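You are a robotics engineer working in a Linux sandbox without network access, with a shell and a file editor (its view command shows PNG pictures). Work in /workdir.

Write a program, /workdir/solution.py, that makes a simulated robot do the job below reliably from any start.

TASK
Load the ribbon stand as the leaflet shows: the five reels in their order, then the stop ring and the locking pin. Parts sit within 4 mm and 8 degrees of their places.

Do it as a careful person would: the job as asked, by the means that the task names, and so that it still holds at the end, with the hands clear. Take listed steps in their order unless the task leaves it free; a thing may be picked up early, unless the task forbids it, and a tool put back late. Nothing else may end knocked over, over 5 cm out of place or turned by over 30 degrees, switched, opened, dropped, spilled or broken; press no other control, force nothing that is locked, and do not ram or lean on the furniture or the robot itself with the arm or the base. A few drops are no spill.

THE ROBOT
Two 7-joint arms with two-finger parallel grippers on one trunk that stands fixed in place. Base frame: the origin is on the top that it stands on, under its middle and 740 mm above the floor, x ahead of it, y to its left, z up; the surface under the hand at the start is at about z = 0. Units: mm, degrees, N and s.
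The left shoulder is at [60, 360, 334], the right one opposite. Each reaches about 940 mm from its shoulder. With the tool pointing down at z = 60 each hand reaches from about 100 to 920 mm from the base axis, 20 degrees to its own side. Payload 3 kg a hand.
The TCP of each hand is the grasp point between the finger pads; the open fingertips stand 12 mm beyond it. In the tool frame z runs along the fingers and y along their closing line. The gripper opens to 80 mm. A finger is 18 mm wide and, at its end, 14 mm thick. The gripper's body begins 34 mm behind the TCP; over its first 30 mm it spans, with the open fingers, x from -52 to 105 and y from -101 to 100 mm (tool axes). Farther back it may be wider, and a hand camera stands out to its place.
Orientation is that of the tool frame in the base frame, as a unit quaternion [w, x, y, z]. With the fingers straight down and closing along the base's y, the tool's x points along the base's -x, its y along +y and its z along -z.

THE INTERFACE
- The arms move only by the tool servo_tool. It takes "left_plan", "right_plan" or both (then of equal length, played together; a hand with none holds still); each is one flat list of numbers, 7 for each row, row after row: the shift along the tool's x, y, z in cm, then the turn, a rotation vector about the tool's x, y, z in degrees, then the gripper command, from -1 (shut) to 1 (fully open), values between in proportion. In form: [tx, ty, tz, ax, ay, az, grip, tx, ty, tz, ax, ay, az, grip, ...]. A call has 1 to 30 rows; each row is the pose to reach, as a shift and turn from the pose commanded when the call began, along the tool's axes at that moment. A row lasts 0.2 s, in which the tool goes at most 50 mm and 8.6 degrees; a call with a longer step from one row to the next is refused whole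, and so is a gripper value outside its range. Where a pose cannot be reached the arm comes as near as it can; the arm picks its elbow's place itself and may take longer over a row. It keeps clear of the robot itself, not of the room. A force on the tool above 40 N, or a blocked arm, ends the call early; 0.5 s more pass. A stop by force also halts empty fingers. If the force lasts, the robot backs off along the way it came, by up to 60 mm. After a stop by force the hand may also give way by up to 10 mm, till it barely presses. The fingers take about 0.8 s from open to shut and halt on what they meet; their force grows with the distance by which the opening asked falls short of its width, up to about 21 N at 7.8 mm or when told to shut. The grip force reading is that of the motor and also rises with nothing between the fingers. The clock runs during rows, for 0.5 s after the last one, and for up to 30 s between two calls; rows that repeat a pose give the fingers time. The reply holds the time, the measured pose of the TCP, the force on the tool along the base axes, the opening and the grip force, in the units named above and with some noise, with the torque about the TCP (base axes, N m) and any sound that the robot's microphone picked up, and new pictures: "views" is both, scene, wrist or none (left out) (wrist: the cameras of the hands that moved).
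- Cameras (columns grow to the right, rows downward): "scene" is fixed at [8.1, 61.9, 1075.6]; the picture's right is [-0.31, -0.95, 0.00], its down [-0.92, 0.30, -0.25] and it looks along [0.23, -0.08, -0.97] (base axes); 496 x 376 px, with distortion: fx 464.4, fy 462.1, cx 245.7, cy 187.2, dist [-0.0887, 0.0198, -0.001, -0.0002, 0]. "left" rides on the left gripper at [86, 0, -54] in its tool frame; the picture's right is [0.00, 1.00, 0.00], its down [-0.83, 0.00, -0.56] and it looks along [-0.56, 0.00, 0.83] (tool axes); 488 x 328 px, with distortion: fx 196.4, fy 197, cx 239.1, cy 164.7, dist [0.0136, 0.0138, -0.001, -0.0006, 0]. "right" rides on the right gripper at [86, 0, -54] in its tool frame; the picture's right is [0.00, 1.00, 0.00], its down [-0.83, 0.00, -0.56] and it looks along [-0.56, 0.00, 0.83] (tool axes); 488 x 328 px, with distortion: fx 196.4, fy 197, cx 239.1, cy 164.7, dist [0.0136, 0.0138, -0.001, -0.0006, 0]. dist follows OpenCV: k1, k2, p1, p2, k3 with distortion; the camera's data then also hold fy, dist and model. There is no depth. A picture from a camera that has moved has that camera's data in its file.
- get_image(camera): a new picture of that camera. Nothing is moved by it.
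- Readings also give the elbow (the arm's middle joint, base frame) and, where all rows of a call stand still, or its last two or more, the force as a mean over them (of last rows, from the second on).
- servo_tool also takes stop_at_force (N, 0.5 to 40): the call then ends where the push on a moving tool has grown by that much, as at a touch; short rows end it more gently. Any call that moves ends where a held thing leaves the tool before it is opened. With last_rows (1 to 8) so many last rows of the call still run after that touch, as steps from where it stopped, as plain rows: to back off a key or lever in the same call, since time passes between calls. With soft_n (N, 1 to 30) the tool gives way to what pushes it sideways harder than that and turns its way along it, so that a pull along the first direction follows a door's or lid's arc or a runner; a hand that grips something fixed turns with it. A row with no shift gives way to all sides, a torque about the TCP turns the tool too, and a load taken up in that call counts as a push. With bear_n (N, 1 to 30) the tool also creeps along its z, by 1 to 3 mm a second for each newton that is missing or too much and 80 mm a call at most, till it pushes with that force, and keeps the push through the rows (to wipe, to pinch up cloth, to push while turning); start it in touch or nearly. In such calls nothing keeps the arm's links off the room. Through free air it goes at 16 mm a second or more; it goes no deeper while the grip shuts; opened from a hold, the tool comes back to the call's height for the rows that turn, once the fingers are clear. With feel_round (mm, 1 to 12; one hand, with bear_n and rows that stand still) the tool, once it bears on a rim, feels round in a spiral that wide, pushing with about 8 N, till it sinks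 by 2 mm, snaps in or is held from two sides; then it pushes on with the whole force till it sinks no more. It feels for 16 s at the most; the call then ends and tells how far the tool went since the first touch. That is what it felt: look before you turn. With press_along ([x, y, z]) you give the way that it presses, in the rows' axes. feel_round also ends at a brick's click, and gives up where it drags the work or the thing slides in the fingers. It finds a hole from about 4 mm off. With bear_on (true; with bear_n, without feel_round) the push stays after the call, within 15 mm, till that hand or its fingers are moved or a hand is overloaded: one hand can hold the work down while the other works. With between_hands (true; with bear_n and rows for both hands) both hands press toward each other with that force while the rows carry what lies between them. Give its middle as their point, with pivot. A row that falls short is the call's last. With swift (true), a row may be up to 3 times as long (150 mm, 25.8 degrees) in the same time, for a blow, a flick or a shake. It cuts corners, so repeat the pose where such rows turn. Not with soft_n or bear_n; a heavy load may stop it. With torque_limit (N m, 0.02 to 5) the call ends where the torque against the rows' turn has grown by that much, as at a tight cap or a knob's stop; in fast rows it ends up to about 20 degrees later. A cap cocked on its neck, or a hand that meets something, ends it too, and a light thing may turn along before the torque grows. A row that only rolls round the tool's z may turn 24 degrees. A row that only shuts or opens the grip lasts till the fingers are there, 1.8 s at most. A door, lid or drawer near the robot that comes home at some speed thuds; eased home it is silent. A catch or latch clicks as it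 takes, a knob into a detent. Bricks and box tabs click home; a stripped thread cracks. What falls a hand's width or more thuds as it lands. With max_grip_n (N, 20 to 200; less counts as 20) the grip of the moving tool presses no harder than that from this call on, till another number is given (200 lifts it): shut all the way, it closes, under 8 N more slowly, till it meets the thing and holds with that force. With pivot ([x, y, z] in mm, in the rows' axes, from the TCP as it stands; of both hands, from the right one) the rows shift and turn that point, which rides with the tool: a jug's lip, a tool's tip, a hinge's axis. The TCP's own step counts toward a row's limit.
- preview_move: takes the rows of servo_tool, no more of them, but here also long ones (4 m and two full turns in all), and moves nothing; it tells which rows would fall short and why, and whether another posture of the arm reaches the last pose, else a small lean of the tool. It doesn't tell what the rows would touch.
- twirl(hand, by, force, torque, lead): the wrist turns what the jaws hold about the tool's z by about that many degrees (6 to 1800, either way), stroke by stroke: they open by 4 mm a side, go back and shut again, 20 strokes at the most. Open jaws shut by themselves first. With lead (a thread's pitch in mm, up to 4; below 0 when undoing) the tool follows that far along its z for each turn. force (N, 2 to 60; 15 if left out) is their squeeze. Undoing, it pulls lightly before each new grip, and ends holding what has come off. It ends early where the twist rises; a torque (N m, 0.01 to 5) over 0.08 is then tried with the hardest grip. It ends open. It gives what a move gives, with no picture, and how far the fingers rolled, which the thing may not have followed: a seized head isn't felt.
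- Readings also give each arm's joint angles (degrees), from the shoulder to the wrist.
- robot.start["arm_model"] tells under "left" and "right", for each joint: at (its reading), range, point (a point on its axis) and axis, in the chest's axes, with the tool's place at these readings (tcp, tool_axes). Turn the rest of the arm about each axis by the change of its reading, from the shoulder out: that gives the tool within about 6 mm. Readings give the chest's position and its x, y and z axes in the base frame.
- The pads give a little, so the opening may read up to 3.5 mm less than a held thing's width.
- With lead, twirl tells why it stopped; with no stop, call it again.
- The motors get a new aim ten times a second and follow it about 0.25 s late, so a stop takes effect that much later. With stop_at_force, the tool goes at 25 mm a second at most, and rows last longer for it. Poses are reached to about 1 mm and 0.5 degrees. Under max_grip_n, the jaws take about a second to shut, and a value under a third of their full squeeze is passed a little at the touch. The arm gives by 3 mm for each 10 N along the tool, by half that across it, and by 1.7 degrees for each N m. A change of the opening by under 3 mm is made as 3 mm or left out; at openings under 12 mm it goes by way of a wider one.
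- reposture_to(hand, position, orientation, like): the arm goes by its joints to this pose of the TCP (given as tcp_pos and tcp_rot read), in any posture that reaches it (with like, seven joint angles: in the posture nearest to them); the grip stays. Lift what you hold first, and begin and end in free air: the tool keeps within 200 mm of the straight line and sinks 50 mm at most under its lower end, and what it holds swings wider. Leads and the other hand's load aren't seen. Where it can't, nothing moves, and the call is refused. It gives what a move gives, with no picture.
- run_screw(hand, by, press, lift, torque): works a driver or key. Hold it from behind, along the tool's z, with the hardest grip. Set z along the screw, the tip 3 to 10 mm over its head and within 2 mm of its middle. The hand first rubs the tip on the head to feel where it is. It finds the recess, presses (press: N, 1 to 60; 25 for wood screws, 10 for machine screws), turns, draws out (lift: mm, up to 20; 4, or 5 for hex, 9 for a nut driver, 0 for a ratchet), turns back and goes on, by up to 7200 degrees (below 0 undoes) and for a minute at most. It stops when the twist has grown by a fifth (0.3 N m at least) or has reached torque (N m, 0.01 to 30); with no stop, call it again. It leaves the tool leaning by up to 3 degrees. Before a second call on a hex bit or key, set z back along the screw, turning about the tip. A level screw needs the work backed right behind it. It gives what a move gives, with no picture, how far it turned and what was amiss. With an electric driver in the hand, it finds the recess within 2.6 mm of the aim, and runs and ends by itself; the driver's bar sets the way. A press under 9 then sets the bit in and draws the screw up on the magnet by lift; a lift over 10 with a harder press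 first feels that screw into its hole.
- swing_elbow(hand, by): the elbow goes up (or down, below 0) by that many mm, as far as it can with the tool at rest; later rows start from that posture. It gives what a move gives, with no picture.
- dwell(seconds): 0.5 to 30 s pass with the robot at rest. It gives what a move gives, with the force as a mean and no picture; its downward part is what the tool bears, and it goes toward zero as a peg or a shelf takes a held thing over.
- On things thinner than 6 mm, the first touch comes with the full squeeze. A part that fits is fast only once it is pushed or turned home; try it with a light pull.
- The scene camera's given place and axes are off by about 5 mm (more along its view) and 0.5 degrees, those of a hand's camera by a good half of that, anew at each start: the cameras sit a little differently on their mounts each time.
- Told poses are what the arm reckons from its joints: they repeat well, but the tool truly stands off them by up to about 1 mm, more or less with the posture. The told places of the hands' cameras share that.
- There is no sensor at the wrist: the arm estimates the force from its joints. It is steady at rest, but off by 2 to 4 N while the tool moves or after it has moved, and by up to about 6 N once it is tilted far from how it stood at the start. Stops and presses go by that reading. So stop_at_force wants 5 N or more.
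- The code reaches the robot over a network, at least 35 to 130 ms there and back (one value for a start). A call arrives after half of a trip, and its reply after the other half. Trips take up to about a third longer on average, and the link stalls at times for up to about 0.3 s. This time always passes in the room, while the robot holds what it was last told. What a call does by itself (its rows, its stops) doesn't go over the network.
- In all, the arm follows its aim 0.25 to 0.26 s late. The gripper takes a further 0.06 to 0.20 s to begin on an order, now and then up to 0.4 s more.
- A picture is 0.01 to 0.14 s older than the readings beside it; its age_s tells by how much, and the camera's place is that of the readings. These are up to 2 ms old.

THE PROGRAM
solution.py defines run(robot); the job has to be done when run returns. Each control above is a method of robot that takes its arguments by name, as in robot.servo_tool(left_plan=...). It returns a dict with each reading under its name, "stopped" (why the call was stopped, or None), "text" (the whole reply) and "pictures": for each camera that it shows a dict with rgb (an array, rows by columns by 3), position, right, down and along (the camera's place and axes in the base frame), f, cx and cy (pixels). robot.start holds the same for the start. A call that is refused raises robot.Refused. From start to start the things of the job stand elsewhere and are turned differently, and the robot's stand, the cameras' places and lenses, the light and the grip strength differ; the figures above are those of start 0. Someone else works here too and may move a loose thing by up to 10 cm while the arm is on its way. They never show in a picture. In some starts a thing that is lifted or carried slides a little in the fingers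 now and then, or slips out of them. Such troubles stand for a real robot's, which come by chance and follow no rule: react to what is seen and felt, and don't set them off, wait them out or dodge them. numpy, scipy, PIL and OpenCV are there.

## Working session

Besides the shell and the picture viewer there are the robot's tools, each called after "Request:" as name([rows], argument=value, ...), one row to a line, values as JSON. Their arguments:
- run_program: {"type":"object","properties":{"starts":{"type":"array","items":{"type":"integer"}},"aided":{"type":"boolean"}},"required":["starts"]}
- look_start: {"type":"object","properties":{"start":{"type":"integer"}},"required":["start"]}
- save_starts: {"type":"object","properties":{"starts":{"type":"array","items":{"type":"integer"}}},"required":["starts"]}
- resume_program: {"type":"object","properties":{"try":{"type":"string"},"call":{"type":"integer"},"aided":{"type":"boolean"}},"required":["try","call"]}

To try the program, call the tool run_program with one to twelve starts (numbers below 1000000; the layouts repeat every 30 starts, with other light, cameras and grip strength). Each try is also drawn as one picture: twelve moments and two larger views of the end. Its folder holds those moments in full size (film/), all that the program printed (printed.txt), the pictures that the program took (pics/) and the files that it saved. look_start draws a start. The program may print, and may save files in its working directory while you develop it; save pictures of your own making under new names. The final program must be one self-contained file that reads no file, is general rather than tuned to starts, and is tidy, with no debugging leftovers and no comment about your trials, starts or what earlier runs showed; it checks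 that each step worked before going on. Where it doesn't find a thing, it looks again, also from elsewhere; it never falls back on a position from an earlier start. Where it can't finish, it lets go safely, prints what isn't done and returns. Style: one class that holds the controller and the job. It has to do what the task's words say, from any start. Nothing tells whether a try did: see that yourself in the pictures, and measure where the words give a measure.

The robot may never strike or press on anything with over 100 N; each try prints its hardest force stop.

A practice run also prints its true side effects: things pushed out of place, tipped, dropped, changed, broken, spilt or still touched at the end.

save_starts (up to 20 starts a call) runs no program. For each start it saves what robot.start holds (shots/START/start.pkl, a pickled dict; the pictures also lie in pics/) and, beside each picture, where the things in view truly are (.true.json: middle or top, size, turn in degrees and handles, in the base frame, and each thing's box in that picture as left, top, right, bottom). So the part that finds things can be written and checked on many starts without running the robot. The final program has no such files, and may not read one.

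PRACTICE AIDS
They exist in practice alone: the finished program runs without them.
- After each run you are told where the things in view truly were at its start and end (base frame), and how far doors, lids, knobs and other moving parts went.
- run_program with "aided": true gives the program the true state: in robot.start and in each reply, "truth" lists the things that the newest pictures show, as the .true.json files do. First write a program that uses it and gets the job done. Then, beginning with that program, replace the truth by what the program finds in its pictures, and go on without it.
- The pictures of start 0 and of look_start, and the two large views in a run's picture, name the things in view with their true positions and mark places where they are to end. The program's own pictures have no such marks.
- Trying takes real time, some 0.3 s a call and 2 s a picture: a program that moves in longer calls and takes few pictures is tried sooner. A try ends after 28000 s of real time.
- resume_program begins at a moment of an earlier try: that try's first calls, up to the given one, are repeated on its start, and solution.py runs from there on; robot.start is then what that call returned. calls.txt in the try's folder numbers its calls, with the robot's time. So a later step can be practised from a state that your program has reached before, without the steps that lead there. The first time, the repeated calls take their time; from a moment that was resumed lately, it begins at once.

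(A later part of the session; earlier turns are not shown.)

```bash
cd /workdir; ls; wc -l src/*.py; cat mk.py; cat src/a_space.py src/b_shapes.py
```

```text
base.py
built.py
devlib.py
ex1.py
ex2.py
ex3.py
feas.py
g0.py
k0.py
m1.py
m2.py
m3.py
mk.py
mont.py
ortho.py
pics
runs
shots
solution.py
src
start0
t1.py
truth30.pkl
v
  116 src/a_space.py
   96 src/b_shapes.py
   96 src/c_vision.py
  115 src/d_arm.py
  326 src/e_job.py
  160 src/f_job.py
   30 src/spy.py
    8 src/truth.py
   37 src/x1.py
   32 src/x2.py
 1016 total
import sys,os
s=''.join(open(f'/workdir/src/{f}.py').read() for f in 'a_space b_shapes c_vision d_arm e_job f_job'.split()+sys.argv[1:] if os.path.exists(f'/workdir/src/{f}.py'))
compile(s,'solution','exec'); open('/workdir/solution.py','w').write(s); print(len(s.splitlines()),'lines')
"""Load the ribbon stand: five reels in the leaflet's order, the stop ring, the locking pin.

The hand cameras find each thing by fitting a model of it to colours and edges. Grips and
arm postures are chosen against a model of the room. Units are mm, degrees and N.
"""
import itertools
from types import SimpleNamespace as Record

import cv2
import numpy as np
from scipy.spatial.transform import Rotation

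inv = np.linalg.inv
norm = np.linalg.norm


# ---------------------------------------------------------------- frames and solids

def nudge(step):
    """The frame(s) for a shift and a rotation vector, six numbers each."""
    step = np.asarray(step, float)
    frame = np.zeros(step.shape[:-1] + (4, 4))
    spin = Rotation.from_rotvec(step[..., 3:].reshape(-1, 3), degrees=True)
    frame[..., :3, :3] = spin.as_matrix().reshape(step.shape[:-1] + (3, 3))
    frame[..., :3, 3] = step[..., :3]
    frame[..., 3, 3] = 1
    return frame


def step_between(start, end):
    """The shift and rotation vector from start to end, in the axes of start."""
    frame = inv(start) @ end
    spin = Rotation.from_matrix(frame[..., :3, :3].reshape(-1, 3, 3)).as_rotvec(degrees=True)
    return np.concatenate([frame[..., :3, 3], spin.reshape(frame.shape[:-2] + (3,))], -1)


def shift(x=0.0, y=0.0, z=0.0):
    frame = np.eye(4)
    frame[:3, 3] = x, y, z
    return frame


def turn(axis, degrees):
    frame = np.eye(4)
    i, j = {"x": (1, 2), "y": (2, 0), "z": (0, 1)}[axis]
    c, s = np.cos(np.radians(degrees)), np.sin(np.radians(degrees))
    frame[i, i], frame[i, j], frame[j, i], frame[j, j] = c, -s, s, c
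    return frame


def carry(frame, points):
    return points @ frame[..., :3, :3].swapaxes(-1, -2) + frame[..., None, :3, 3]


def heading(frame):
    return np.degrees(np.arctan2(frame[1, 0], frame[0, 0]))


def levelled(frame):
    """The frame rolled about its x until its y is level."""
    rise = np.degrees(np.arcsin(np.clip(frame[2, 0], -1, 1)))
    return shift(*frame[:3, 3]) @ turn("z", heading(frame)) @ turn("y", -rise)


def raised(frame, height):
    return shift(z=max(0.0, height - frame[2, 3])) @ frame


def box(low, high):
    low, high = np.array(low, float), np.array(high, float)
    return Record(frame=shift(*(low + high) / 2), half=(high - low) / 2, round=False)


def drum(start, end, radius):
    """A cylinder along x."""
    return Record(frame=shift((start + end) / 2), half=np.array([(end - start) / 2, radius, radius]), round=True)


def placed(frame, solids):
    return [Record(frame=frame @ s.frame, half=s.half, round=s.round) for s in solids]


def distance(solids, points):
    """Signed distance of each point from the nearest solid."""
    nearest = np.full(points.shape[:-1], np.inf)
    for solid in solids:
        x, y, z = np.moveaxis(np.abs((points - solid.frame[:3, 3]) @ solid.frame[:3, :3]), -1, 0)
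        if solid.round:
            over = np.stack([x - solid.half[0], np.hypot(y, z) - solid.half[1]])
        else:
            over = np.stack([x - solid.half[0], y - solid.half[1], z - solid.half[2]])
        outside = np.sqrt((np.maximum(over, 0) ** 2).sum(0))
        nearest = np.minimum(nearest, outside + np.minimum(over.max(0), 0))
    return nearest


def first_hit(solids, eye, rays, shrink=0.0):
    """How many ray lengths from the eye each ray meets a solid."""
    nearest = np.full(rays.shape[:-1], np.inf)
    for solid in solids:
        half = solid.half - shrink
        origin = (eye - solid.frame[:3, 3]) @ solid.frame[:3, :3]
        way = np.moveaxis(rays @ solid.frame[:3, :3], -1, 0) + 1e-9
        middle = [-o / w for o, w in zip(origin, way)]
        span = [h / np.abs(w) for h, w in zip(half, way)]
        if solid.round:
            square = way[1] ** 2 + way[2] ** 2
            mid = -(origin[1] * way[1] + origin[2] * way[2]) / square
            chord = mid ** 2 - (origin[1] ** 2 + origin[2] ** 2 - half[1] ** 2) / square
            middle[1:], span[1:] = [mid], [np.sign(chord) * np.sqrt(np.abs(chord))]
        enter = np.max(np.subtract(middle, span), 0)
        leave = np.min(np.add(middle, span), 0)
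        nearest = np.minimum(nearest, np.where((enter < leave) & (enter > 0), enter, np.inf))
    return nearest


# ---------------------------------------------------------------- the things

TABLE, WOOD, BLACK, WHITE, RED, GOLD, GREEN, PINK, BLUE, BROWN, UNSEEN = range(11)
REELS = {"red": (RED, 26), "gold": (GOLD, 20), "green": (GREEN, 26), "pink": (PINK, 20), "blue": (BLUE, 26)}
POST_FACE, ROD_TIP, CROSS_HOLE = -76.0, 79.3, 64.3      # along the stand, from its middle
ROD_HEIGHT, ROD_RADIUS = 96.0, 6.1
PIN_SHOULDER, PIN_TIP = 24.0, 33.5                      # along the pin, from the middle of its head


def circle(count=48):
    angles = np.arange(count) * 2 * np.pi / count
    return np.c_[np.cos(angles), np.sin(angles)]


def oblong(width, height, across, upward):
    corners = np.array([[1, -1], [1, 1], [-1, 1], [-1, -1], [1, -1]]) * [width / 2, height / 2]
    counts = (upward, across, upward, across)
    return np.concatenate([np.linspace(a, b, n, endpoint=False) for a, b, n in zip(corners, corners[1:], counts)])


def loft(section, profile, frame=np.eye(4)):
    """Sweep a section along x. A profile row is: x, scale, colour of the next band, its divisions."""
    bands = list(zip(profile, profile[1:]))
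    rows = np.vstack([np.linspace(a[:2], b[:2], a[3], endpoint=False) for a, b in bands] + [profile[-1][:2]])
    along = np.broadcast_to(rows[:, None, :1], (len(rows), len(section), 1))
    here = carry(frame, np.concatenate([along, rows[:, None, 1:] * section], -1))
    there = np.roll(here, -1, 1)
    index = np.arange((len(rows) - 1) * len(section)).reshape(-1, len(section))
    return dict(
        centres=((here[:-1] + here[1:] + there[:-1] + there[1:]) / 4).reshape(-1, 3),
        areas=(np.cross(there[:-1] - here[1:], there[1:] - here[:-1]) / 2).reshape(-1, 3),
        colours=np.repeat([a[2] for a, _ in bands for _ in range(a[3])], len(section)),
        edges=np.vstack([np.stack([here[1:-1], there[1:-1]], 2), np.stack([there[:-1], there[1:]], 2)]).reshape(-1, 2, 3),
        sides=np.vstack([np.stack([index[:-1], index[1:]], 2), np.stack([index, np.roll(index, -1, 1)], 2)]).reshape(-1, 2))


def thing(name, colour, meshes, solids, **facts):
    """A model: faces with outward area vectors, the edges between them, and evenly spread spots."""
    mesh = {key: np.concatenate([m[key] for m in meshes]) for key in meshes[0]}
    firsts = np.cumsum([0] + [len(m["centres"]) for m in meshes])
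    mesh["sides"] = np.concatenate([m["sides"] + first for m, first in zip(meshes, firsts)])
    order = np.random.default_rng(0).permutation(np.flatnonzero(mesh["colours"] != UNSEEN))
    total = np.cumsum(norm(mesh["areas"][order], axis=1))
    spots = order[np.searchsorted(total, (np.arange(400) + 0.5) * total[-1] / 400)]
    return Record(name=name, colour=colour, solids=solids, spots=spots, pose=None, on_rod=False, **mesh, **facts)


def reel(name):
    colour, width = REELS[name]
    a, b = width / 2, width / 2 - 1.3
    profile = [(a, 6.4, UNSEEN, 1), (-a, 6.4, WHITE, 2), (-a, 12, colour, 3), (-a, 24, WHITE, 1), (-a, 28, WHITE, 1),
               (-b, 28, WHITE, 1), (-b, 26, colour, 6), (b, 26, WHITE, 1), (b, 28, WHITE, 1), (a, 28, WHITE, 1),
               (a, 24, colour, 3), (a, 12, WHITE, 2), (a, 6.4, UNSEEN, 1), (a - 0.01, 6.4)]
    return thing(name + " reel", colour, [loft(circle(), profile)], [drum(-a, a, 26.2), drum(-a, -b, 28), drum(b, a, 28)], width=width, radius=28.0)


def stop_ring():
    profile = [(6, 6.4, UNSEEN, 1), (-6, 6.4, BROWN, 4), (-6, 18, BROWN, 4), (6, 18, BROWN, 4), (6, 6.4, UNSEEN, 1), (5.99, 6.4)]
    return thing("stop ring", BROWN, [loft(circle(), profile)], [drum(-6, 6, 18)], width=12, radius=18.0)


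def locking_pin():
    dome = [(-5 - 7 * np.cos(a), 10 * np.sin(a), RED, 1) for a in np.radians(np.arange(0, 90, 15))]
    profile = dome + [(-5, 10, RED, 5), (5, 10, RED, 3), (5, 3.5, GOLD, 12), (PIN_SHOULDER, 3.5, GOLD, 1),
                      (PIN_SHOULDER, 1.9, GOLD, 6), (PIN_TIP, 1.9, GOLD, 1), (PIN_TIP, 0)]
    solids = [drum(-9.5, -5, 7.5), drum(-5, 5, 10), drum(5, PIN_SHOULDER, 3.5), drum(PIN_SHOULDER, PIN_TIP, 1.9)]
    return thing("locking pin", RED, [loft(circle(32), profile)], solids, width=10, radius=10.0)


def ribbon_stand():
    base = loft(oblong(104, 12, 14, 1), [(-98, 0, BLACK, 3), (-98, 1, BLACK, 24), (98, 1, BLACK, 3), (98, 0)], shift(z=6))
    post = loft(oblong(43, 106, 8, 16), [(-95, 0, WOOD, 4), (-95, 1, WOOD, 4), (POST_FACE, 1, WOOD, 4), (POST_FACE, 0)], shift(z=65))
    rod = loft(circle(), [(POST_FACE + 3, ROD_RADIUS, WOOD, 50), (ROD_TIP - 4.3, ROD_RADIUS, WOOD, 3),
                          (ROD_TIP, 3.5, WOOD, 1), (ROD_TIP, 0)], shift(z=ROD_HEIGHT))
    hole = loft(circle(24), [(0, 2.8, WOOD, 1), (0, 2.35, UNSEEN, 1), (0, 0)],
                shift(CROSS_HOLE, 0, ROD_HEIGHT + ROD_RADIUS - 0.2) @ turn("y", -90))
    solids = [box((-98, -52, 0), (98, 52, 12)), box((-95, -21.5, 0), (POST_FACE, 21.5, 118))]
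    solids += placed(shift(z=ROD_HEIGHT), [drum(POST_FACE, ROD_TIP - 3, ROD_RADIUS)])
    return thing("stand", BLACK, [base, post, rod, hole], solids)


def parts_board():
    slab = loft(oblong(210, 280, 20, 26), [(0, 0, UNSEEN, 1), (0, 1, WOOD, 1), (16, 1, WOOD, 12), (16, 0)],
                turn("z", 90) @ turn("y", -90) @ turn("x", 90))
    return thing("board", WOOD, [slab], [box((-140, -105, 0), (140, 105, 16))])


SHEET = turn("y", -55)      # in the leaflet's frame: x up the sheet from its lower edge, z out of it


def leaflet():
    sheet = loft(oblong(420, 322, 30, 24), [(-2, 1, UNSEEN, 1), (0, 1, WHITE, 12), (0, 0)], SHEET @ shift(161) @ turn("y", -90))
    solids = placed(SHEET, [box((0, -210, -30), (322, 210, 0))]) + [box((100, -210, 0), (190, 210, 135))]
    return thing("leaflet", WHITE, [sheet], solids)
```

```bash
cd /workdir; cat src/c_vision.py src/d_arm.py
```

```text
# ---------------------------------------------------------------- pictures

def finger_solids(opening):
    inner = opening / 2
    finger = [box((-10, inner - 0.5, -14), (10, inner + 16, 13)), box((-12, inner, -40), (12, inner + 28, -12))]
    return finger + placed(turn("z", 180), finger)


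def make_view(picture, tool, opening, mount):
    eye = shift(*picture["position"])
    eye[:3, :3] = Rotation.from_matrix(np.transpose([picture[k] for k in ("right", "down", "along")])).as_matrix()
    return Record(eye=eye @ mount, tool=tool, fingers=placed(tool, finger_solids(opening)), dist=picture["dist"],
                  focal=np.array([picture["f"], picture["fy"]]), centre=np.array([picture["cx"], picture["cy"]]),
                  image=cv2.GaussianBlur(picture["rgb"].astype(np.float32), (0, 0), 0.6))


def pixels(view, points):
    """Where points, given in the camera's frame, show in the picture."""
    x, y = np.moveaxis(points[..., :2] / np.maximum(points[..., 2:], 1), -1, 0)
    k1, k2, p1, p2 = view.dist[:4]
    square = np.minimum(x * x + y * y, 4)
    swell = 1 + square * (k1 + k2 * square)
    return view.centre + view.focal * np.stack([x * swell + 2 * p1 * x * y + p2 * (square + 2 * x * x),
                                                y * swell + 2 * p2 * x * y + p1 * (square + 2 * y * y)], -1)


def inside(view, spots, border=0):
    return np.all((spots >= border) & (spots <= np.array(view.image.shape[1::-1]) - 1 - border), -1)


def outline(item, pose, view, others):
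    """The model's visible contours: their points on the model, their pixels, normals and lengths."""
    eye = view.eye[:3, 3]
    to_camera = inv(view.eye) @ pose
    front = np.sum(item.areas * (inv(to_camera)[:3, 3] - item.centres), 1)[item.sides] > 0
    colours = item.colours[item.sides]
    edges = item.edges[(front[:, 0] != front[:, 1]) | (front.all(1) & (colours[:, 0] != colours[:, 1]))]
    points = edges.mean(1)
    ends = pixels(view, carry(to_camera, edges))
    spots, run = ends.mean(1), ends[:, 1] - ends[:, 0]
    length = norm(run, axis=1)
    rays = carry(pose, points) - eye
    shown = inside(view, spots, 5) & (carry(to_camera, points)[:, 2] > 15) & (length > 0.2)
    shown &= first_hit(placed(pose, item.solids), eye, rays, 0.4) > 1
    shown &= first_hit(view.fingers + others, eye, rays) > 1 - 1 / norm(rays, axis=1)
    return points[shown], spots[shown], run[shown, ::-1] * [-1, 1] / length[shown, None], length[shown]


def nearest_edges(view, spots, normals, reach):
    """How far along its normal the clearest edge lies from each spot, and how sharp that edge is."""
    steps = np.arange(-reach - 1.5, reach + 1.51, 0.25)
    lines = spots[:, None] + normals[:, None] * steps[:, None]
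    sideways = normals[:, None, ::-1] * [1, -1]
    profile = np.mean([cv2.remap(view.image, (lines + sideways * k).astype(np.float32), None, cv2.INTER_CUBIC,
                                 borderMode=cv2.BORDER_REPLICATE) for k in (-1, 0, 1)], 0)
    slope = norm(profile[:, 4:] - profile[:, :-4], axis=2)
    middle, steps = slope[:, 2:-2], steps[4:-4]
    peaks = middle * (middle >= slope[:, 1:-3]) * (middle >= slope[:, 3:-1])
    best = (peaks * np.exp(-0.5 * (steps / reach) ** 2)).argmax(1)
    rows = np.arange(len(best))
    before, at, after = (slope[rows, best + k] for k in (0, 2, 4))
    between = np.clip((before - after) / np.minimum(before - 2 * at + after, -1e-6), -2, 2)
    return steps[best] + between / 4, peaks[rows, best]


def fit_edges(item, pose, views, others, spread, reaches=(3, 2, 1.5, 1.2), mount_spread=None):
    """Draw the model's contours onto the pictures' edges.

    Returns the pose, the share of the contours that lie on an edge, and the camera's correction.
    """
    spread = np.r_[spread, np.full(6, 1e-3) if mount_spread is None else mount_spread]
    state, share = np.zeros(12), 0.0
    for reach in reaches:
        found = []
        for view in views:
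            moved = Record(**{**vars(view), "eye": view.eye @ nudge(state[6:])})
            points, spots, normals, length = outline(item, pose @ nudge(state[:6]), moved, others)
            if len(points):
                off, sharp = nearest_edges(view, spots, normals, reach)
                weight = np.minimum(sharp / 30, 1) * (sharp > 6) * np.minimum(length / 3, 1)
                found.append((view, points, spots + normals * off[:, None], normals, weight))
        if not found:
            return pose, 0.0, np.eye(4)
        weights = np.concatenate([f[4] for f in found])
        for _ in range(3):
            trials = state + np.vstack([np.zeros(12), 1e-3 * np.eye(12)])
            poses, mounts = pose @ nudge(trials[:, :6]), nudge(trials[:, 6:])
            misses = np.hstack([np.sum((pixels(view, carry(inv(view.eye @ mounts) @ poses, points)) - seen) * normals, -1)
                                for view, points, seen, normals, _ in found])
            miss, slopes = misses[0], (misses[1:] - misses[0]) / 1e-3
            trust = slopes * weights / (1 + (miss / (reach / 4)) ** 2) / 0.5 ** 2
            state -= np.linalg.solve(trust @ slopes.T + np.diag(spread ** -2.0), trust @ miss + state / spread ** 2)
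        share = np.mean((np.abs(miss) < 0.8) & (weights > 0))
    return pose @ nudge(state[:6]), share, nudge(state[6:])


# ---------------------------------------------------------------- the arms

DOWN = turn("x", 180)       # a tool that points down, with its camera on the side of +x
UPRIGHT = turn("y", -90)
MAST = [box((-110, -30, 0), (82, 30, 110))] + placed(UPRIGHT, [drum(0, 45, 54)])
MAST += placed(shift(z=100) @ turn("y", -12), [box((-30, -18, 0), (12, 18, 1000))])


def hand_balls(opening):
    """Balls (x, y, z, radius) that cover the gripper and its camera, in the tool's frame."""
    balls = [(x, side * (opening / 2 + share * thick), z, 0)
             for z, thick in ((12, 14), (2, 14), (-8, 16), (-20, 21), (-32, 26))
             for x in (-9, 0, 9) for share in (0, 0.5, 1) for side in (-1, 1)]
    balls += [(x, y, -45, 15) for x in (-20, 0, 20) for y in np.linspace(-90, 90, 11)]
    balls += [(0, y, -72, 38) for y in np.linspace(-68, 68, 5)]
    balls += [(-42, 0, -55, 17), (-40, 0, -80, 20), (86, 0, -56, 24), (55, 0, -78, 26)]
    return np.array(balls, float)


def part_balls(part, frame):
    return np.c_[carry(frame, part.centres[part.spots[:120]]), np.zeros(120)]


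def make_arm(model, chest):
    """Joint twists from the arm's model, and balls that cover its links."""
    axes = np.array(model["axis"]) @ chest[:3, :3].T
    axes /= norm(axes, axis=1, keepdims=True)
    points = carry(chest, np.array(model["point"]))
    tool = shift(*model["tcp"])
    tool[:3, :3] = Rotation.from_matrix(np.transpose(model["tool_axes"])).as_matrix()
    tool = chest @ tool
    twists = np.zeros((7, 4, 4))
    twists[:, :3, :3] = np.cross(np.eye(3), axes[:, None])
    twists[:, :3, 3] = np.cross(points, axes)
    shoulder, elbow, wrist = points[1], points[3], points[5]
    forearm = axes[4] * np.sign(axes[4] @ (wrist - elbow))
    balls = [(0, shoulder + axes[1] * k, 68) for k in (-62, 62)]
    balls += [(1, shoulder + (points[2] - shoulder) * k, 72) for k in (0.45, 0.8)]
    balls += [(2, elbow + axes[3] * k, 70) for k in (-55, 0, 55)]
    balls += [(4, wrist - forearm * back + axes[5] * out, radius) for back, out, radius in
              ((370, 0, 72), (290, 0, 72), (220, 10, 70), (150, 55, 58), (75, 78, 56), (0, 78, 62), (0, 0, 64))]
    balls += [(5, tool[:3, 3] - tool[:3, 2] * back, 58) for back in (145, 200, 240)]
    links, centres, radii = map(np.array, zip(*balls))
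    column = placed(shift(*shoulder[:2]) @ UPRIGHT, [drum(0, 70, 74), drum(70, shoulder[2] + 70, 61)])
    foot = placed(shift(*shoulder[:2]), [box((-160, -100, 0), (20, 100, 140))])
    return Record(zero=np.array(model["at"]), limits=np.array(model["range"]).T, axes=axes, points=points, tool=tool,
                  twists=twists, links=links, centres=centres, radii=radii, base=column + foot)


def link_frames(arm, joints):
    angles = np.radians(joints - arm.zero)[..., None, None]
    frames = np.eye(4) + np.sin(angles) * arm.twists + (1 - np.cos(angles)) * (arm.twists @ arm.twists)
    for k in range(1, 7):
        frames[..., k, :, :] = frames[..., k - 1, :, :] @ frames[..., k, :, :]
    return frames


def tool_at(arm, joints):
    return link_frames(arm, joints)[..., 6, :, :] @ arm.tool


def follow(arm, joints, goal, rounds):
    """Postures led to a tool pose by the least joint motion, and whether each got there."""
    for _ in range(rounds + 1):
        frames = link_frames(arm, joints)
        tool = frames[:, 6] @ arm.tool
        step = step_between(tool, goal).reshape(-1, 2, 3) * [[1 / 300], [np.pi / 180]]
        error = (step @ tool[:, :3, :3].swapaxes(1, 2)).reshape(-1, 6)
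        size = norm(error, axis=1)
        axes = (frames[..., :3, :3] @ arm.axes[..., None])[..., 0]
        points = (frames[..., :3, :3] @ arm.points[..., None])[..., 0] + frames[..., :3, 3]
        effect = np.concatenate([np.cross(axes, tool[:, None, :3, 3] - points) / 300, axes], -1)
        push = np.linalg.solve(effect.swapaxes(1, 2) @ effect + 2e-3 * np.eye(6), error[..., None])
        change = np.degrees(effect @ push)[..., 0] / np.maximum(1, size / 0.5)[:, None]
        joints = np.clip(joints + change, *arm.limits)
    return joints, size < 2e-3


def postures_along(arm, poses):
    """Joint tracks (track, step, joint) that run through the tool poses well inside the limits."""
    side = np.sign(arm.axes[0, 2])
    aim = side * np.degrees(np.arctan2(*(poses[0][:3, 3] - arm.points[0])[1::-1]))
    seeds = np.array([(aim + swing, lean, twist, 130, 0, 50, roll) for swing, twist in
                      ((0, 0), (-35, 35), (35, -35), (35, 35), (-35, -35), (-70, 70), (70, -70))
                      for lean in (-30, 25) for roll in (-160, -45, 70)], float)
    joints, there = follow(arm, seeds, poses[0], 16)
    joints = joints[there]
    track = joints[np.unique(np.round(joints / 12), axis=0, return_index=True)[1], None]
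    for start, end in zip(poses[:1] + poses, poses):
        step = step_between(start, end)
        count = int(max(norm(step[:3]) / 35, norm(step[3:]) / 8)) + 1
        for k in range(1, count + 1):
            if not len(track):
                return track
            joints, there = follow(arm, track[:, -1], start @ nudge(step * k / count), 2)
            inside = np.all((joints > arm.limits[0] + 5) & (joints < arm.limits[1] - 5), 1)
            track = np.concatenate([track, joints[:, None]], 1)[there & inside]
    return track


def arm_balls(arm, joints, extra):
    """Centres and radii of the links' balls, followed by extra balls that ride with the tool."""
    frames = link_frames(arm, joints)
    links = frames[..., arm.links, :, :]
    centres = (links[..., :3, :3] @ arm.centres[..., None])[..., 0] + links[..., :3, 3]
    riding = carry(frames[..., 6, :, :] @ arm.tool, extra[:, :3])
    return np.concatenate([centres, riding], -2), np.r_[arm.radii, extra[:, 3]]


def strain(arm, track):
    """How awkward each joint track is: near a limit, or with the elbow swung out."""
    room = np.minimum(track - arm.limits[0], arm.limits[1] - track).min((1, 2))
    return np.maximum(0, 20 - room) / 6 + (np.abs(track[..., 2]) + np.abs(track[..., 4])).max(1) / 90
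```

```bash
cd /workdir; cat src/e_job.py
```

```text
# ---------------------------------------------------------------- the controller and the job

HANDS = ("left", "right")
PARKED = np.array([0, -45, 0, 100, 0, 125, 0], float)
HOVER = 175.0               # height of the tool on its way, clear of the loaded stand
TOUCH = 6.0                 # force that ends a careful move


class Loader:
    def __init__(self, robot):
        self.robot = robot
        self.reading = robot.start
        chest = shift(*robot.start["chest position"])
        chest[:3, :3] = np.transpose(robot.start["chest axes"])
        self.arms = {hand: make_arm(robot.start["arm_model"][hand], chest) for hand in HANDS}
        self.mounts = {hand: np.eye(4) for hand in HANDS}
        self.openings = {hand: 80.0 for hand in HANDS}
        self.hand = None            # the hand that is away from its parking place
        self.load = None            # the part that it holds, with its frame in the tool
        self.stand, self.leaflet, self.boards = ribbon_stand(), leaflet(), []
        self.pin = locking_pin()
        self.parts = [reel(name) for name in REELS] + [stop_ring(), self.pin]
        self.fixed = [box((-2000, -2000, -200), (2000, 2000, 0))] + MAST + self.arms["left"].base + self.arms["right"].base
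        self.bounds = [box((100, -900, 0), (900, 900, 300))]    # unknown ground, until it has been looked at

    # ------------------------------------------------------------ moving

    def tool(self):
        w, x, y, z = self.reading[self.hand + "_tcp_rot"]
        frame = shift(*self.reading[self.hand + "_tcp_pos"])
        frame[:3, :3] = Rotation.from_quat([x, y, z, w]).as_matrix()
        return frame

    def joints(self, hand):
        return np.array(self.reading[hand + "_joint angles"])

    def width(self):
        return self.reading[self.hand + "_gripper_width"]

    def command(self, control, **arguments):
        """Run a control; returns why it stopped early, if it did."""
        try:
            self.reading = control(**arguments)
        except self.robot.Refused as refusal:
            raise RuntimeError(f"the robot refused a move: {refusal}") from None
        if self.load and self.width() < self.load.width - 4:
            part, self.load = self.load.part, None
            part.pose = None
            raise RuntimeError(f"the {part.name} slipped out of the fingers")
        return self.reading["stopped"]

    def servo(self, steps, **options):
        grip = self.openings[self.hand] / 40 - 1
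        plan = [float(value) for step in steps for value in (*step[:3] / 10, *step[3:], grip)]
        return self.command(self.robot.servo_tool, **{self.hand + "_plan": plan}, **options)

    def glide(self, goal, touch=None):
        """Go straight toward the goal; returns whether something stopped the tool."""
        step = step_between(self.tool(), goal)
        if norm(step[3:]) > 25:
            raise RuntimeError("the hand would have to turn too far this near to things")
        count = min(30, int(max(norm(step[:3]) / (5 if touch else 25), norm(step[3:]) / 6)) + 1)
        options = {"stop_at_force": touch} if touch else {}
        return bool(self.servo([step * k / count for k in range(1, count + 1)], **options))

    def move(self, goal, within=3.0, touch=None):
        """Go straight to the goal, and make up what is missing."""
        for _ in range(4):
            if self.glide(goal, touch):
                raise RuntimeError("the hand met something on its way")
            miss = np.abs(step_between(self.tool(), goal))
            if miss.max() < within:
                return
        if miss.max() > max(within, 1.0):
            raise RuntimeError("the hand fell short of its goal")

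    def set_fingers(self, opening):
        self.openings[self.hand] = opening
        self.servo([np.zeros(6)] * 2)

    def solids(self, *ignored):
        things = [self.stand, self.leaflet] + self.boards + self.parts
        ignored += (self.load.part,) if self.load else ()
        return [solid for item in things if item.pose is not None and not any(item is other for other in ignored)
                for solid in placed(item.pose, item.solids)]

    def room(self, *ignored):
        return self.fixed + self.bounds + self.solids(*ignored)

    def riding(self):
        """The balls that cover the working hand and its load."""
        balls = hand_balls(self.width())
        return np.vstack([balls, part_balls(self.load.part, self.load.frame)]) if self.load else balls

    def clearance(self, hand, joints, balls, solids):
        """The least gap, at each posture, between an arm and the solids or the other arm."""
        other = HANDS[hand == "left"]
        resting = self.joints(other) if hand == self.hand else PARKED
        around, girths = arm_balls(self.arms[other], resting, hand_balls(80)[-9:])
        centres, radii = arm_balls(self.arms[hand], joints, balls)
        gaps = (norm(centres[..., None, :] - around, axis=-1) - girths).min(-1)
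        gaps[..., 4:] = np.minimum(gaps[..., 4:], distance(solids, centres[..., 4:, :]))
        return (gaps - radii).min(-1)

    def posture_for(self, hand, poses):
        """The easiest clear posture from which the tool can be led through the poses: (cost, joints)."""
        arm = self.arms[hand]
        tracks = postures_along(arm, poses)
        if len(tracks):
            gaps = self.clearance(hand, tracks, hand_balls(0)[-9:] * [1, 1, 1, 0.5], self.room()).min(1)
            now = self.joints(hand) if hand == self.hand else PARKED
            costs = strain(arm, tracks) + np.maximum(0, 15 - gaps) / 10 + np.abs(tracks[:, 0] - now).max(1) / 400
            if gaps.max() > 0:
                best = np.argmin(np.where(gaps > 0, costs, np.inf))
                return costs[best], tracks[best, 0]
        return np.inf, None

    def route(self, goal):
        """Postures that lead to the goal when the joints turn evenly from one to the next."""
        arm, start = self.arms[self.hand], self.joints(self.hand)
        balls, solids = self.riding(), self.room()
        margin = min(12.0, self.clearance(self.hand, np.array([start, goal]), balls, solids).min() - 1)

        def lifted(joints, height):
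            return follow(arm, joints[None], raised(tool_at(arm, joints), height), 10)[0][0]

        def clear(first, last):
            line = np.linspace(first, last, int(np.abs(last - first).max() / 4) + 2)
            return self.clearance(self.hand, line, balls, solids).min() > margin

        ways = [[]] + [[lifted(start, height), lifted(goal, height)] for height in (220, 290, 370)]
        ways += [[first, np.r_[PARKED[:6], joints[6]], last] for first, last in ways[1:] for joints in (start, goal)]
        for way in ways:
            if all(clear(first, last) for first, last in zip([start] + way, way + [goal])):
                return way + [goal]
        raise RuntimeError("there is no clear way for the arm")

    def travel(self, hand, goal):
        """Bring an arm to a posture through free air, with the other one parked."""
        if self.hand not in (hand, None):
            self.travel(self.hand, PARKED)
        self.hand = hand
        for target in self.route(goal):
            start = self.joints(hand)
            count = int(np.ceil(np.max((np.abs(target - start) - 1) / [50, 50, 50, 50, 70, 70, 330])))
            for joints in np.linspace(start, target, count + 1)[1:]:
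                tool = tool_at(self.arms[hand], joints)
                x, y, z, w = Rotation.from_matrix(tool[:3, :3]).as_quat()
                if self.command(self.robot.reposture_to, hand=hand, position=tool[:3, 3].tolist(),
                                orientation=[w, x, y, z], like=joints.tolist()):
                    raise RuntimeError("the arm met something on its way")

    # ------------------------------------------------------------ choosing grips

    def seat(self, part):
        """A part's place on the stand, with x along the way that it goes in."""
        if part is self.pin:
            return self.stand.pose @ shift(CROSS_HOLE, 0, ROD_HEIGHT + ROD_RADIUS + PIN_SHOULDER) @ turn("y", 90)
        before = sum(other.width for other in itertools.takewhile(lambda other: other is not part, self.parts))
        return self.stand.pose @ shift(POST_FACE + before + part.width / 2, 0, ROD_HEIGHT) @ turn("z", 180)

    def depth(self, part):
        """How far a part travels from its first touch of the rod to its place."""
        if part is self.pin:
            return PIN_TIP - PIN_SHOULDER
        return ROD_TIP - (inv(self.stand.pose) @ self.seat(part))[0, 3] + part.width / 2

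    @staticmethod
    def swept(poses, balls, solids):
        """The least gap between the solids and balls that ride through the poses."""
        frames = [poses[0][None]]
        for start, end in zip(poses, poses[1:]):
            step = step_between(start, end)
            frames.append(start @ nudge(np.linspace(step, 0 * step, int(norm(step[:3]) / 15) + 1, endpoint=False)))
        return (distance(solids, carry(np.concatenate(frames), balls[:, :3])) - balls[:, 3]).min()

    @staticmethod
    def approach(tool):
        near = tool @ shift(z=-55)
        return [raised(near, max(HOVER, near[2, 3] + 30)), near, tool]

    def grips(self, part):
        """Ways to hold a part so that it can go onto the stand, the most upright first."""
        pin = part is self.pin
        setback = 0 if pin else np.clip((22 - part.width) / 2 + 0.5, 0, 4.5)
        pitches = (90, 75, 60, 50, 45, 40, 35, 30) if pin else (0, 12, 25, 35, 45)
        ways = (0,) if pin else (0, 180)
        grips = []
        for face, side, pitch, roll in itertools.product(ways, ways, pitches, range(0, 360, 12)):
            frame = levelled(part.pose @ turn("z", face)) @ turn("x", roll)
            grip = shift(-setback) @ turn("y", -pitch) @ DOWN @ turn("z", side)
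            lean = np.degrees(np.arccos(np.clip(-(frame @ grip)[2, 2], -1, 1)))
            aslant = np.degrees(np.arcsin(min(1, abs(frame[2, 1]))))
            if lean < 53:
                cost = (lean / 30) ** 2 + (abs(90 * pin - pitch) / 30) ** 2 + aslant / 12 + side / 120
                grips.append(Record(cost=cost, key=(pitch, side), frame=frame, tool=frame @ grip, span=2 * part.radius))
        return sorted(grips, key=lambda grip: grip.cost)

    def make_room(self, part, tool, span):
        """The opening, and the tool raised a little if need be, with which the fingers fit round a part."""
        solids = self.room(part)
        rises = np.arange(0, 11.1 if part is not self.pin else 8.1, 0.5)
        for slack in (16, 10, 6):
            balls = hand_balls(span + slack)
            points = carry(tool, balls[:, :3]) + rises[:, None, None] * [0, 0, 1]
            fits = np.flatnonzero((distance(solids, points) - balls[:, 3]).min(1) > 1.0)
            if len(fits):
                higher = shift(z=rises[fits[0]]) @ tool
                if self.swept(self.approach(higher), balls, solids) > 1.0:
                    return span + slack, higher
        return None, None

    def plan_pick(self, part, grips, sequel):
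        """The best hand and grip; sequel(hand, grip, held) is the cost of what is then done with the part."""
        best = Record(cost=np.inf)
        for grip in grips:
            if grip.cost + 1 > best.cost:
                break
            opening, tool = self.make_room(part, grip.tool, grip.span)
            for hand in HANDS if opening else ():
                cost = grip.cost + (grip.span + 16 - opening) / 8 + sequel(hand, grip, inv(tool) @ grip.frame)
                if cost < best.cost:
                    extra, joints = self.posture_for(hand, self.approach(tool) + [raised(tool, HOVER)])
                    if cost + extra < best.cost:
                        best = Record(cost=cost + extra, hand=hand, joints=joints, grip=grip, opening=opening)
        return best

    def mounting(self, part, held, roll, depth):
        """Tool poses: over the start of a part's way in, at that start, at its end, and drawn back."""
        start = self.seat(part) @ turn("x", roll) @ shift(-self.depth(part))
        entry, end = start @ shift(-20) @ inv(held), start @ shift(depth) @ inv(held)
        return [raised(entry, max(HOVER, entry[2, 3] + 40)), entry, end, raised(end, HOVER)]

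    def plan_mount(self, hand, part, held):
        """The best way to put a held part on the stand; a reel may be only hung on the rod's end."""
        if part is self.pin:
            ways = [(abs(np.sin(np.radians(roll))), roll, self.depth(part)) for roll in range(0, 360, 15)]
        else:
            ways = [(abs(roll) / 15 + extra, roll, depth) for roll in (0, 15, -15, 30, -30, 45, -45)
                    for extra, depth in ((0, self.depth(part)), (4, part.width + 10))]
        best = Record(cost=np.inf)
        solids, balls = self.room(part), hand_balls(2 * part.radius + 10)
        for cost, roll, depth in sorted(ways):
            if cost + 0.5 > best.cost:
                break
            poses = self.mounting(part, held, roll, depth)
            if min(self.swept(poses, balls, solids), self.swept(poses[:2], part_balls(part, held), solids)) > 0.5:
                extra, joints = self.posture_for(hand, poses)
                if cost + extra < best.cost:
                    best = Record(cost=cost + extra, joints=joints, roll=roll, depth=depth)
        return best

    def plan_fetch(self, part):
        costs = {}

        def sequel(hand, grip, held):
            if (hand, grip.key) not in costs:
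                costs[hand, grip.key] = self.plan_mount(hand, part, held).cost
            return costs[hand, grip.key]

        return self.plan_pick(part, self.grips(part), sequel)

    def rough_grips(self, part):
        """Ways to take a part from above, good enough to move it to a better spot."""
        lying = abs(part.pose[2, 0]) < 0.7
        frame = levelled(part.pose @ turn("z", 180 * (part is not self.pin and part.pose[2, 0] > 0)))
        points = carry(part.pose, part.centres)
        yaws = np.arange(0, 360, 90 if lying and part is not self.pin else 22.5)
        grips = []
        for yaw, pitch, aside in itertools.product(yaws, (0, 20, -20), (0, 4, -4)):
            tool = shift(*frame[:3, 3]) @ turn("z", heading(frame) + yaw) @ shift(aside) @ turn("y", pitch) @ DOWN
            x, y, _ = carry(inv(tool), points).T
            between = y[np.abs(x) < 10]
            cost = abs(pitch) / 15 + abs(aside) / 4 + lying * (4 * abs(np.sin(np.radians(2 * yaw))) + abs(np.sin(np.radians(yaw))))
            grips.append(Record(cost=cost, key=(yaw, pitch), frame=frame, span=np.ptp(between),
                                tool=tool @ shift(y=(between.min() + between.max()) / 2)))
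        return sorted(grips, key=lambda grip: grip.cost)

    def free_spots(self, part):
        """Resting poses on the open table, the roomiest and most central first."""
        ground = np.array([(x, y, 8.0) for x in range(150, 560, 20) for y in range(-440, 441, 20)])
        room = distance(self.room(part)[1:], ground)
        worth = np.minimum(room, part.radius + 50) - norm(ground[:, :2] - [350, 0], axis=1) / 12
        spots = []
        for k in np.argsort(-worth):
            if room[k] > part.radius + 25 and all(norm(ground[k] - other) > 70 for other in spots):
                spots.append(ground[k])
        rests = [shift(z=part.radius)] + ([] if part is self.pin else [shift(z=part.width / 2) @ turn("y", 90)])
        return [shift(*spot[:2]) @ turn("z", yaw) @ rest for rest in rests for spot in spots[:8] for yaw in range(0, 360, 45)]

    def plan_set_down(self, hand, part, held, spots):
        """The best of the spots, given as (cost, pose), for a hand to put a held part down on."""
        best = Record(cost=np.inf)
        for cost, spot in spots:
            tool = spot @ inv(held)
            cost += (np.degrees(np.arccos(np.clip(-tool[2, 2], -1, 1))) / 30) ** 2
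            if cost + 0.5 < best.cost and tool[2, 2] < -0.6:
                tool = self.make_room(part, tool, np.ptp(carry(held, part.centres)[:, 1]))[1]
                if tool is not None:
                    extra, joints = self.posture_for(hand, [raised(tool, HOVER), tool])
                    if cost + extra < best.cost:
                        best = Record(cost=cost + extra, joints=joints, tool=tool)
        return best

    def good_spots(self, part):
        """Free spots, as (cost, pose), from which the part could be taken to the stand."""
        now, found = part.pose, []
        for part.pose in self.free_spots(part):
            cost = self.plan_fetch(part).cost
            if cost < np.inf:
                found.append((cost, part.pose))
                if len(found) == 8:
                    break
        part.pose = now
        return sorted(found, key=lambda spot: spot[0])

    def plan_shift(self, part, spots):
        costs = {}

        def sequel(hand, grip, held):
            if (hand, grip.key) not in costs:
                costs[hand, grip.key] = self.plan_set_down(hand, part, held, spots).cost - spots[0][0]
            return costs[hand, grip.key]

        return self.plan_pick(part, self.rough_grips(part) + self.grips(part), sequel)
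```

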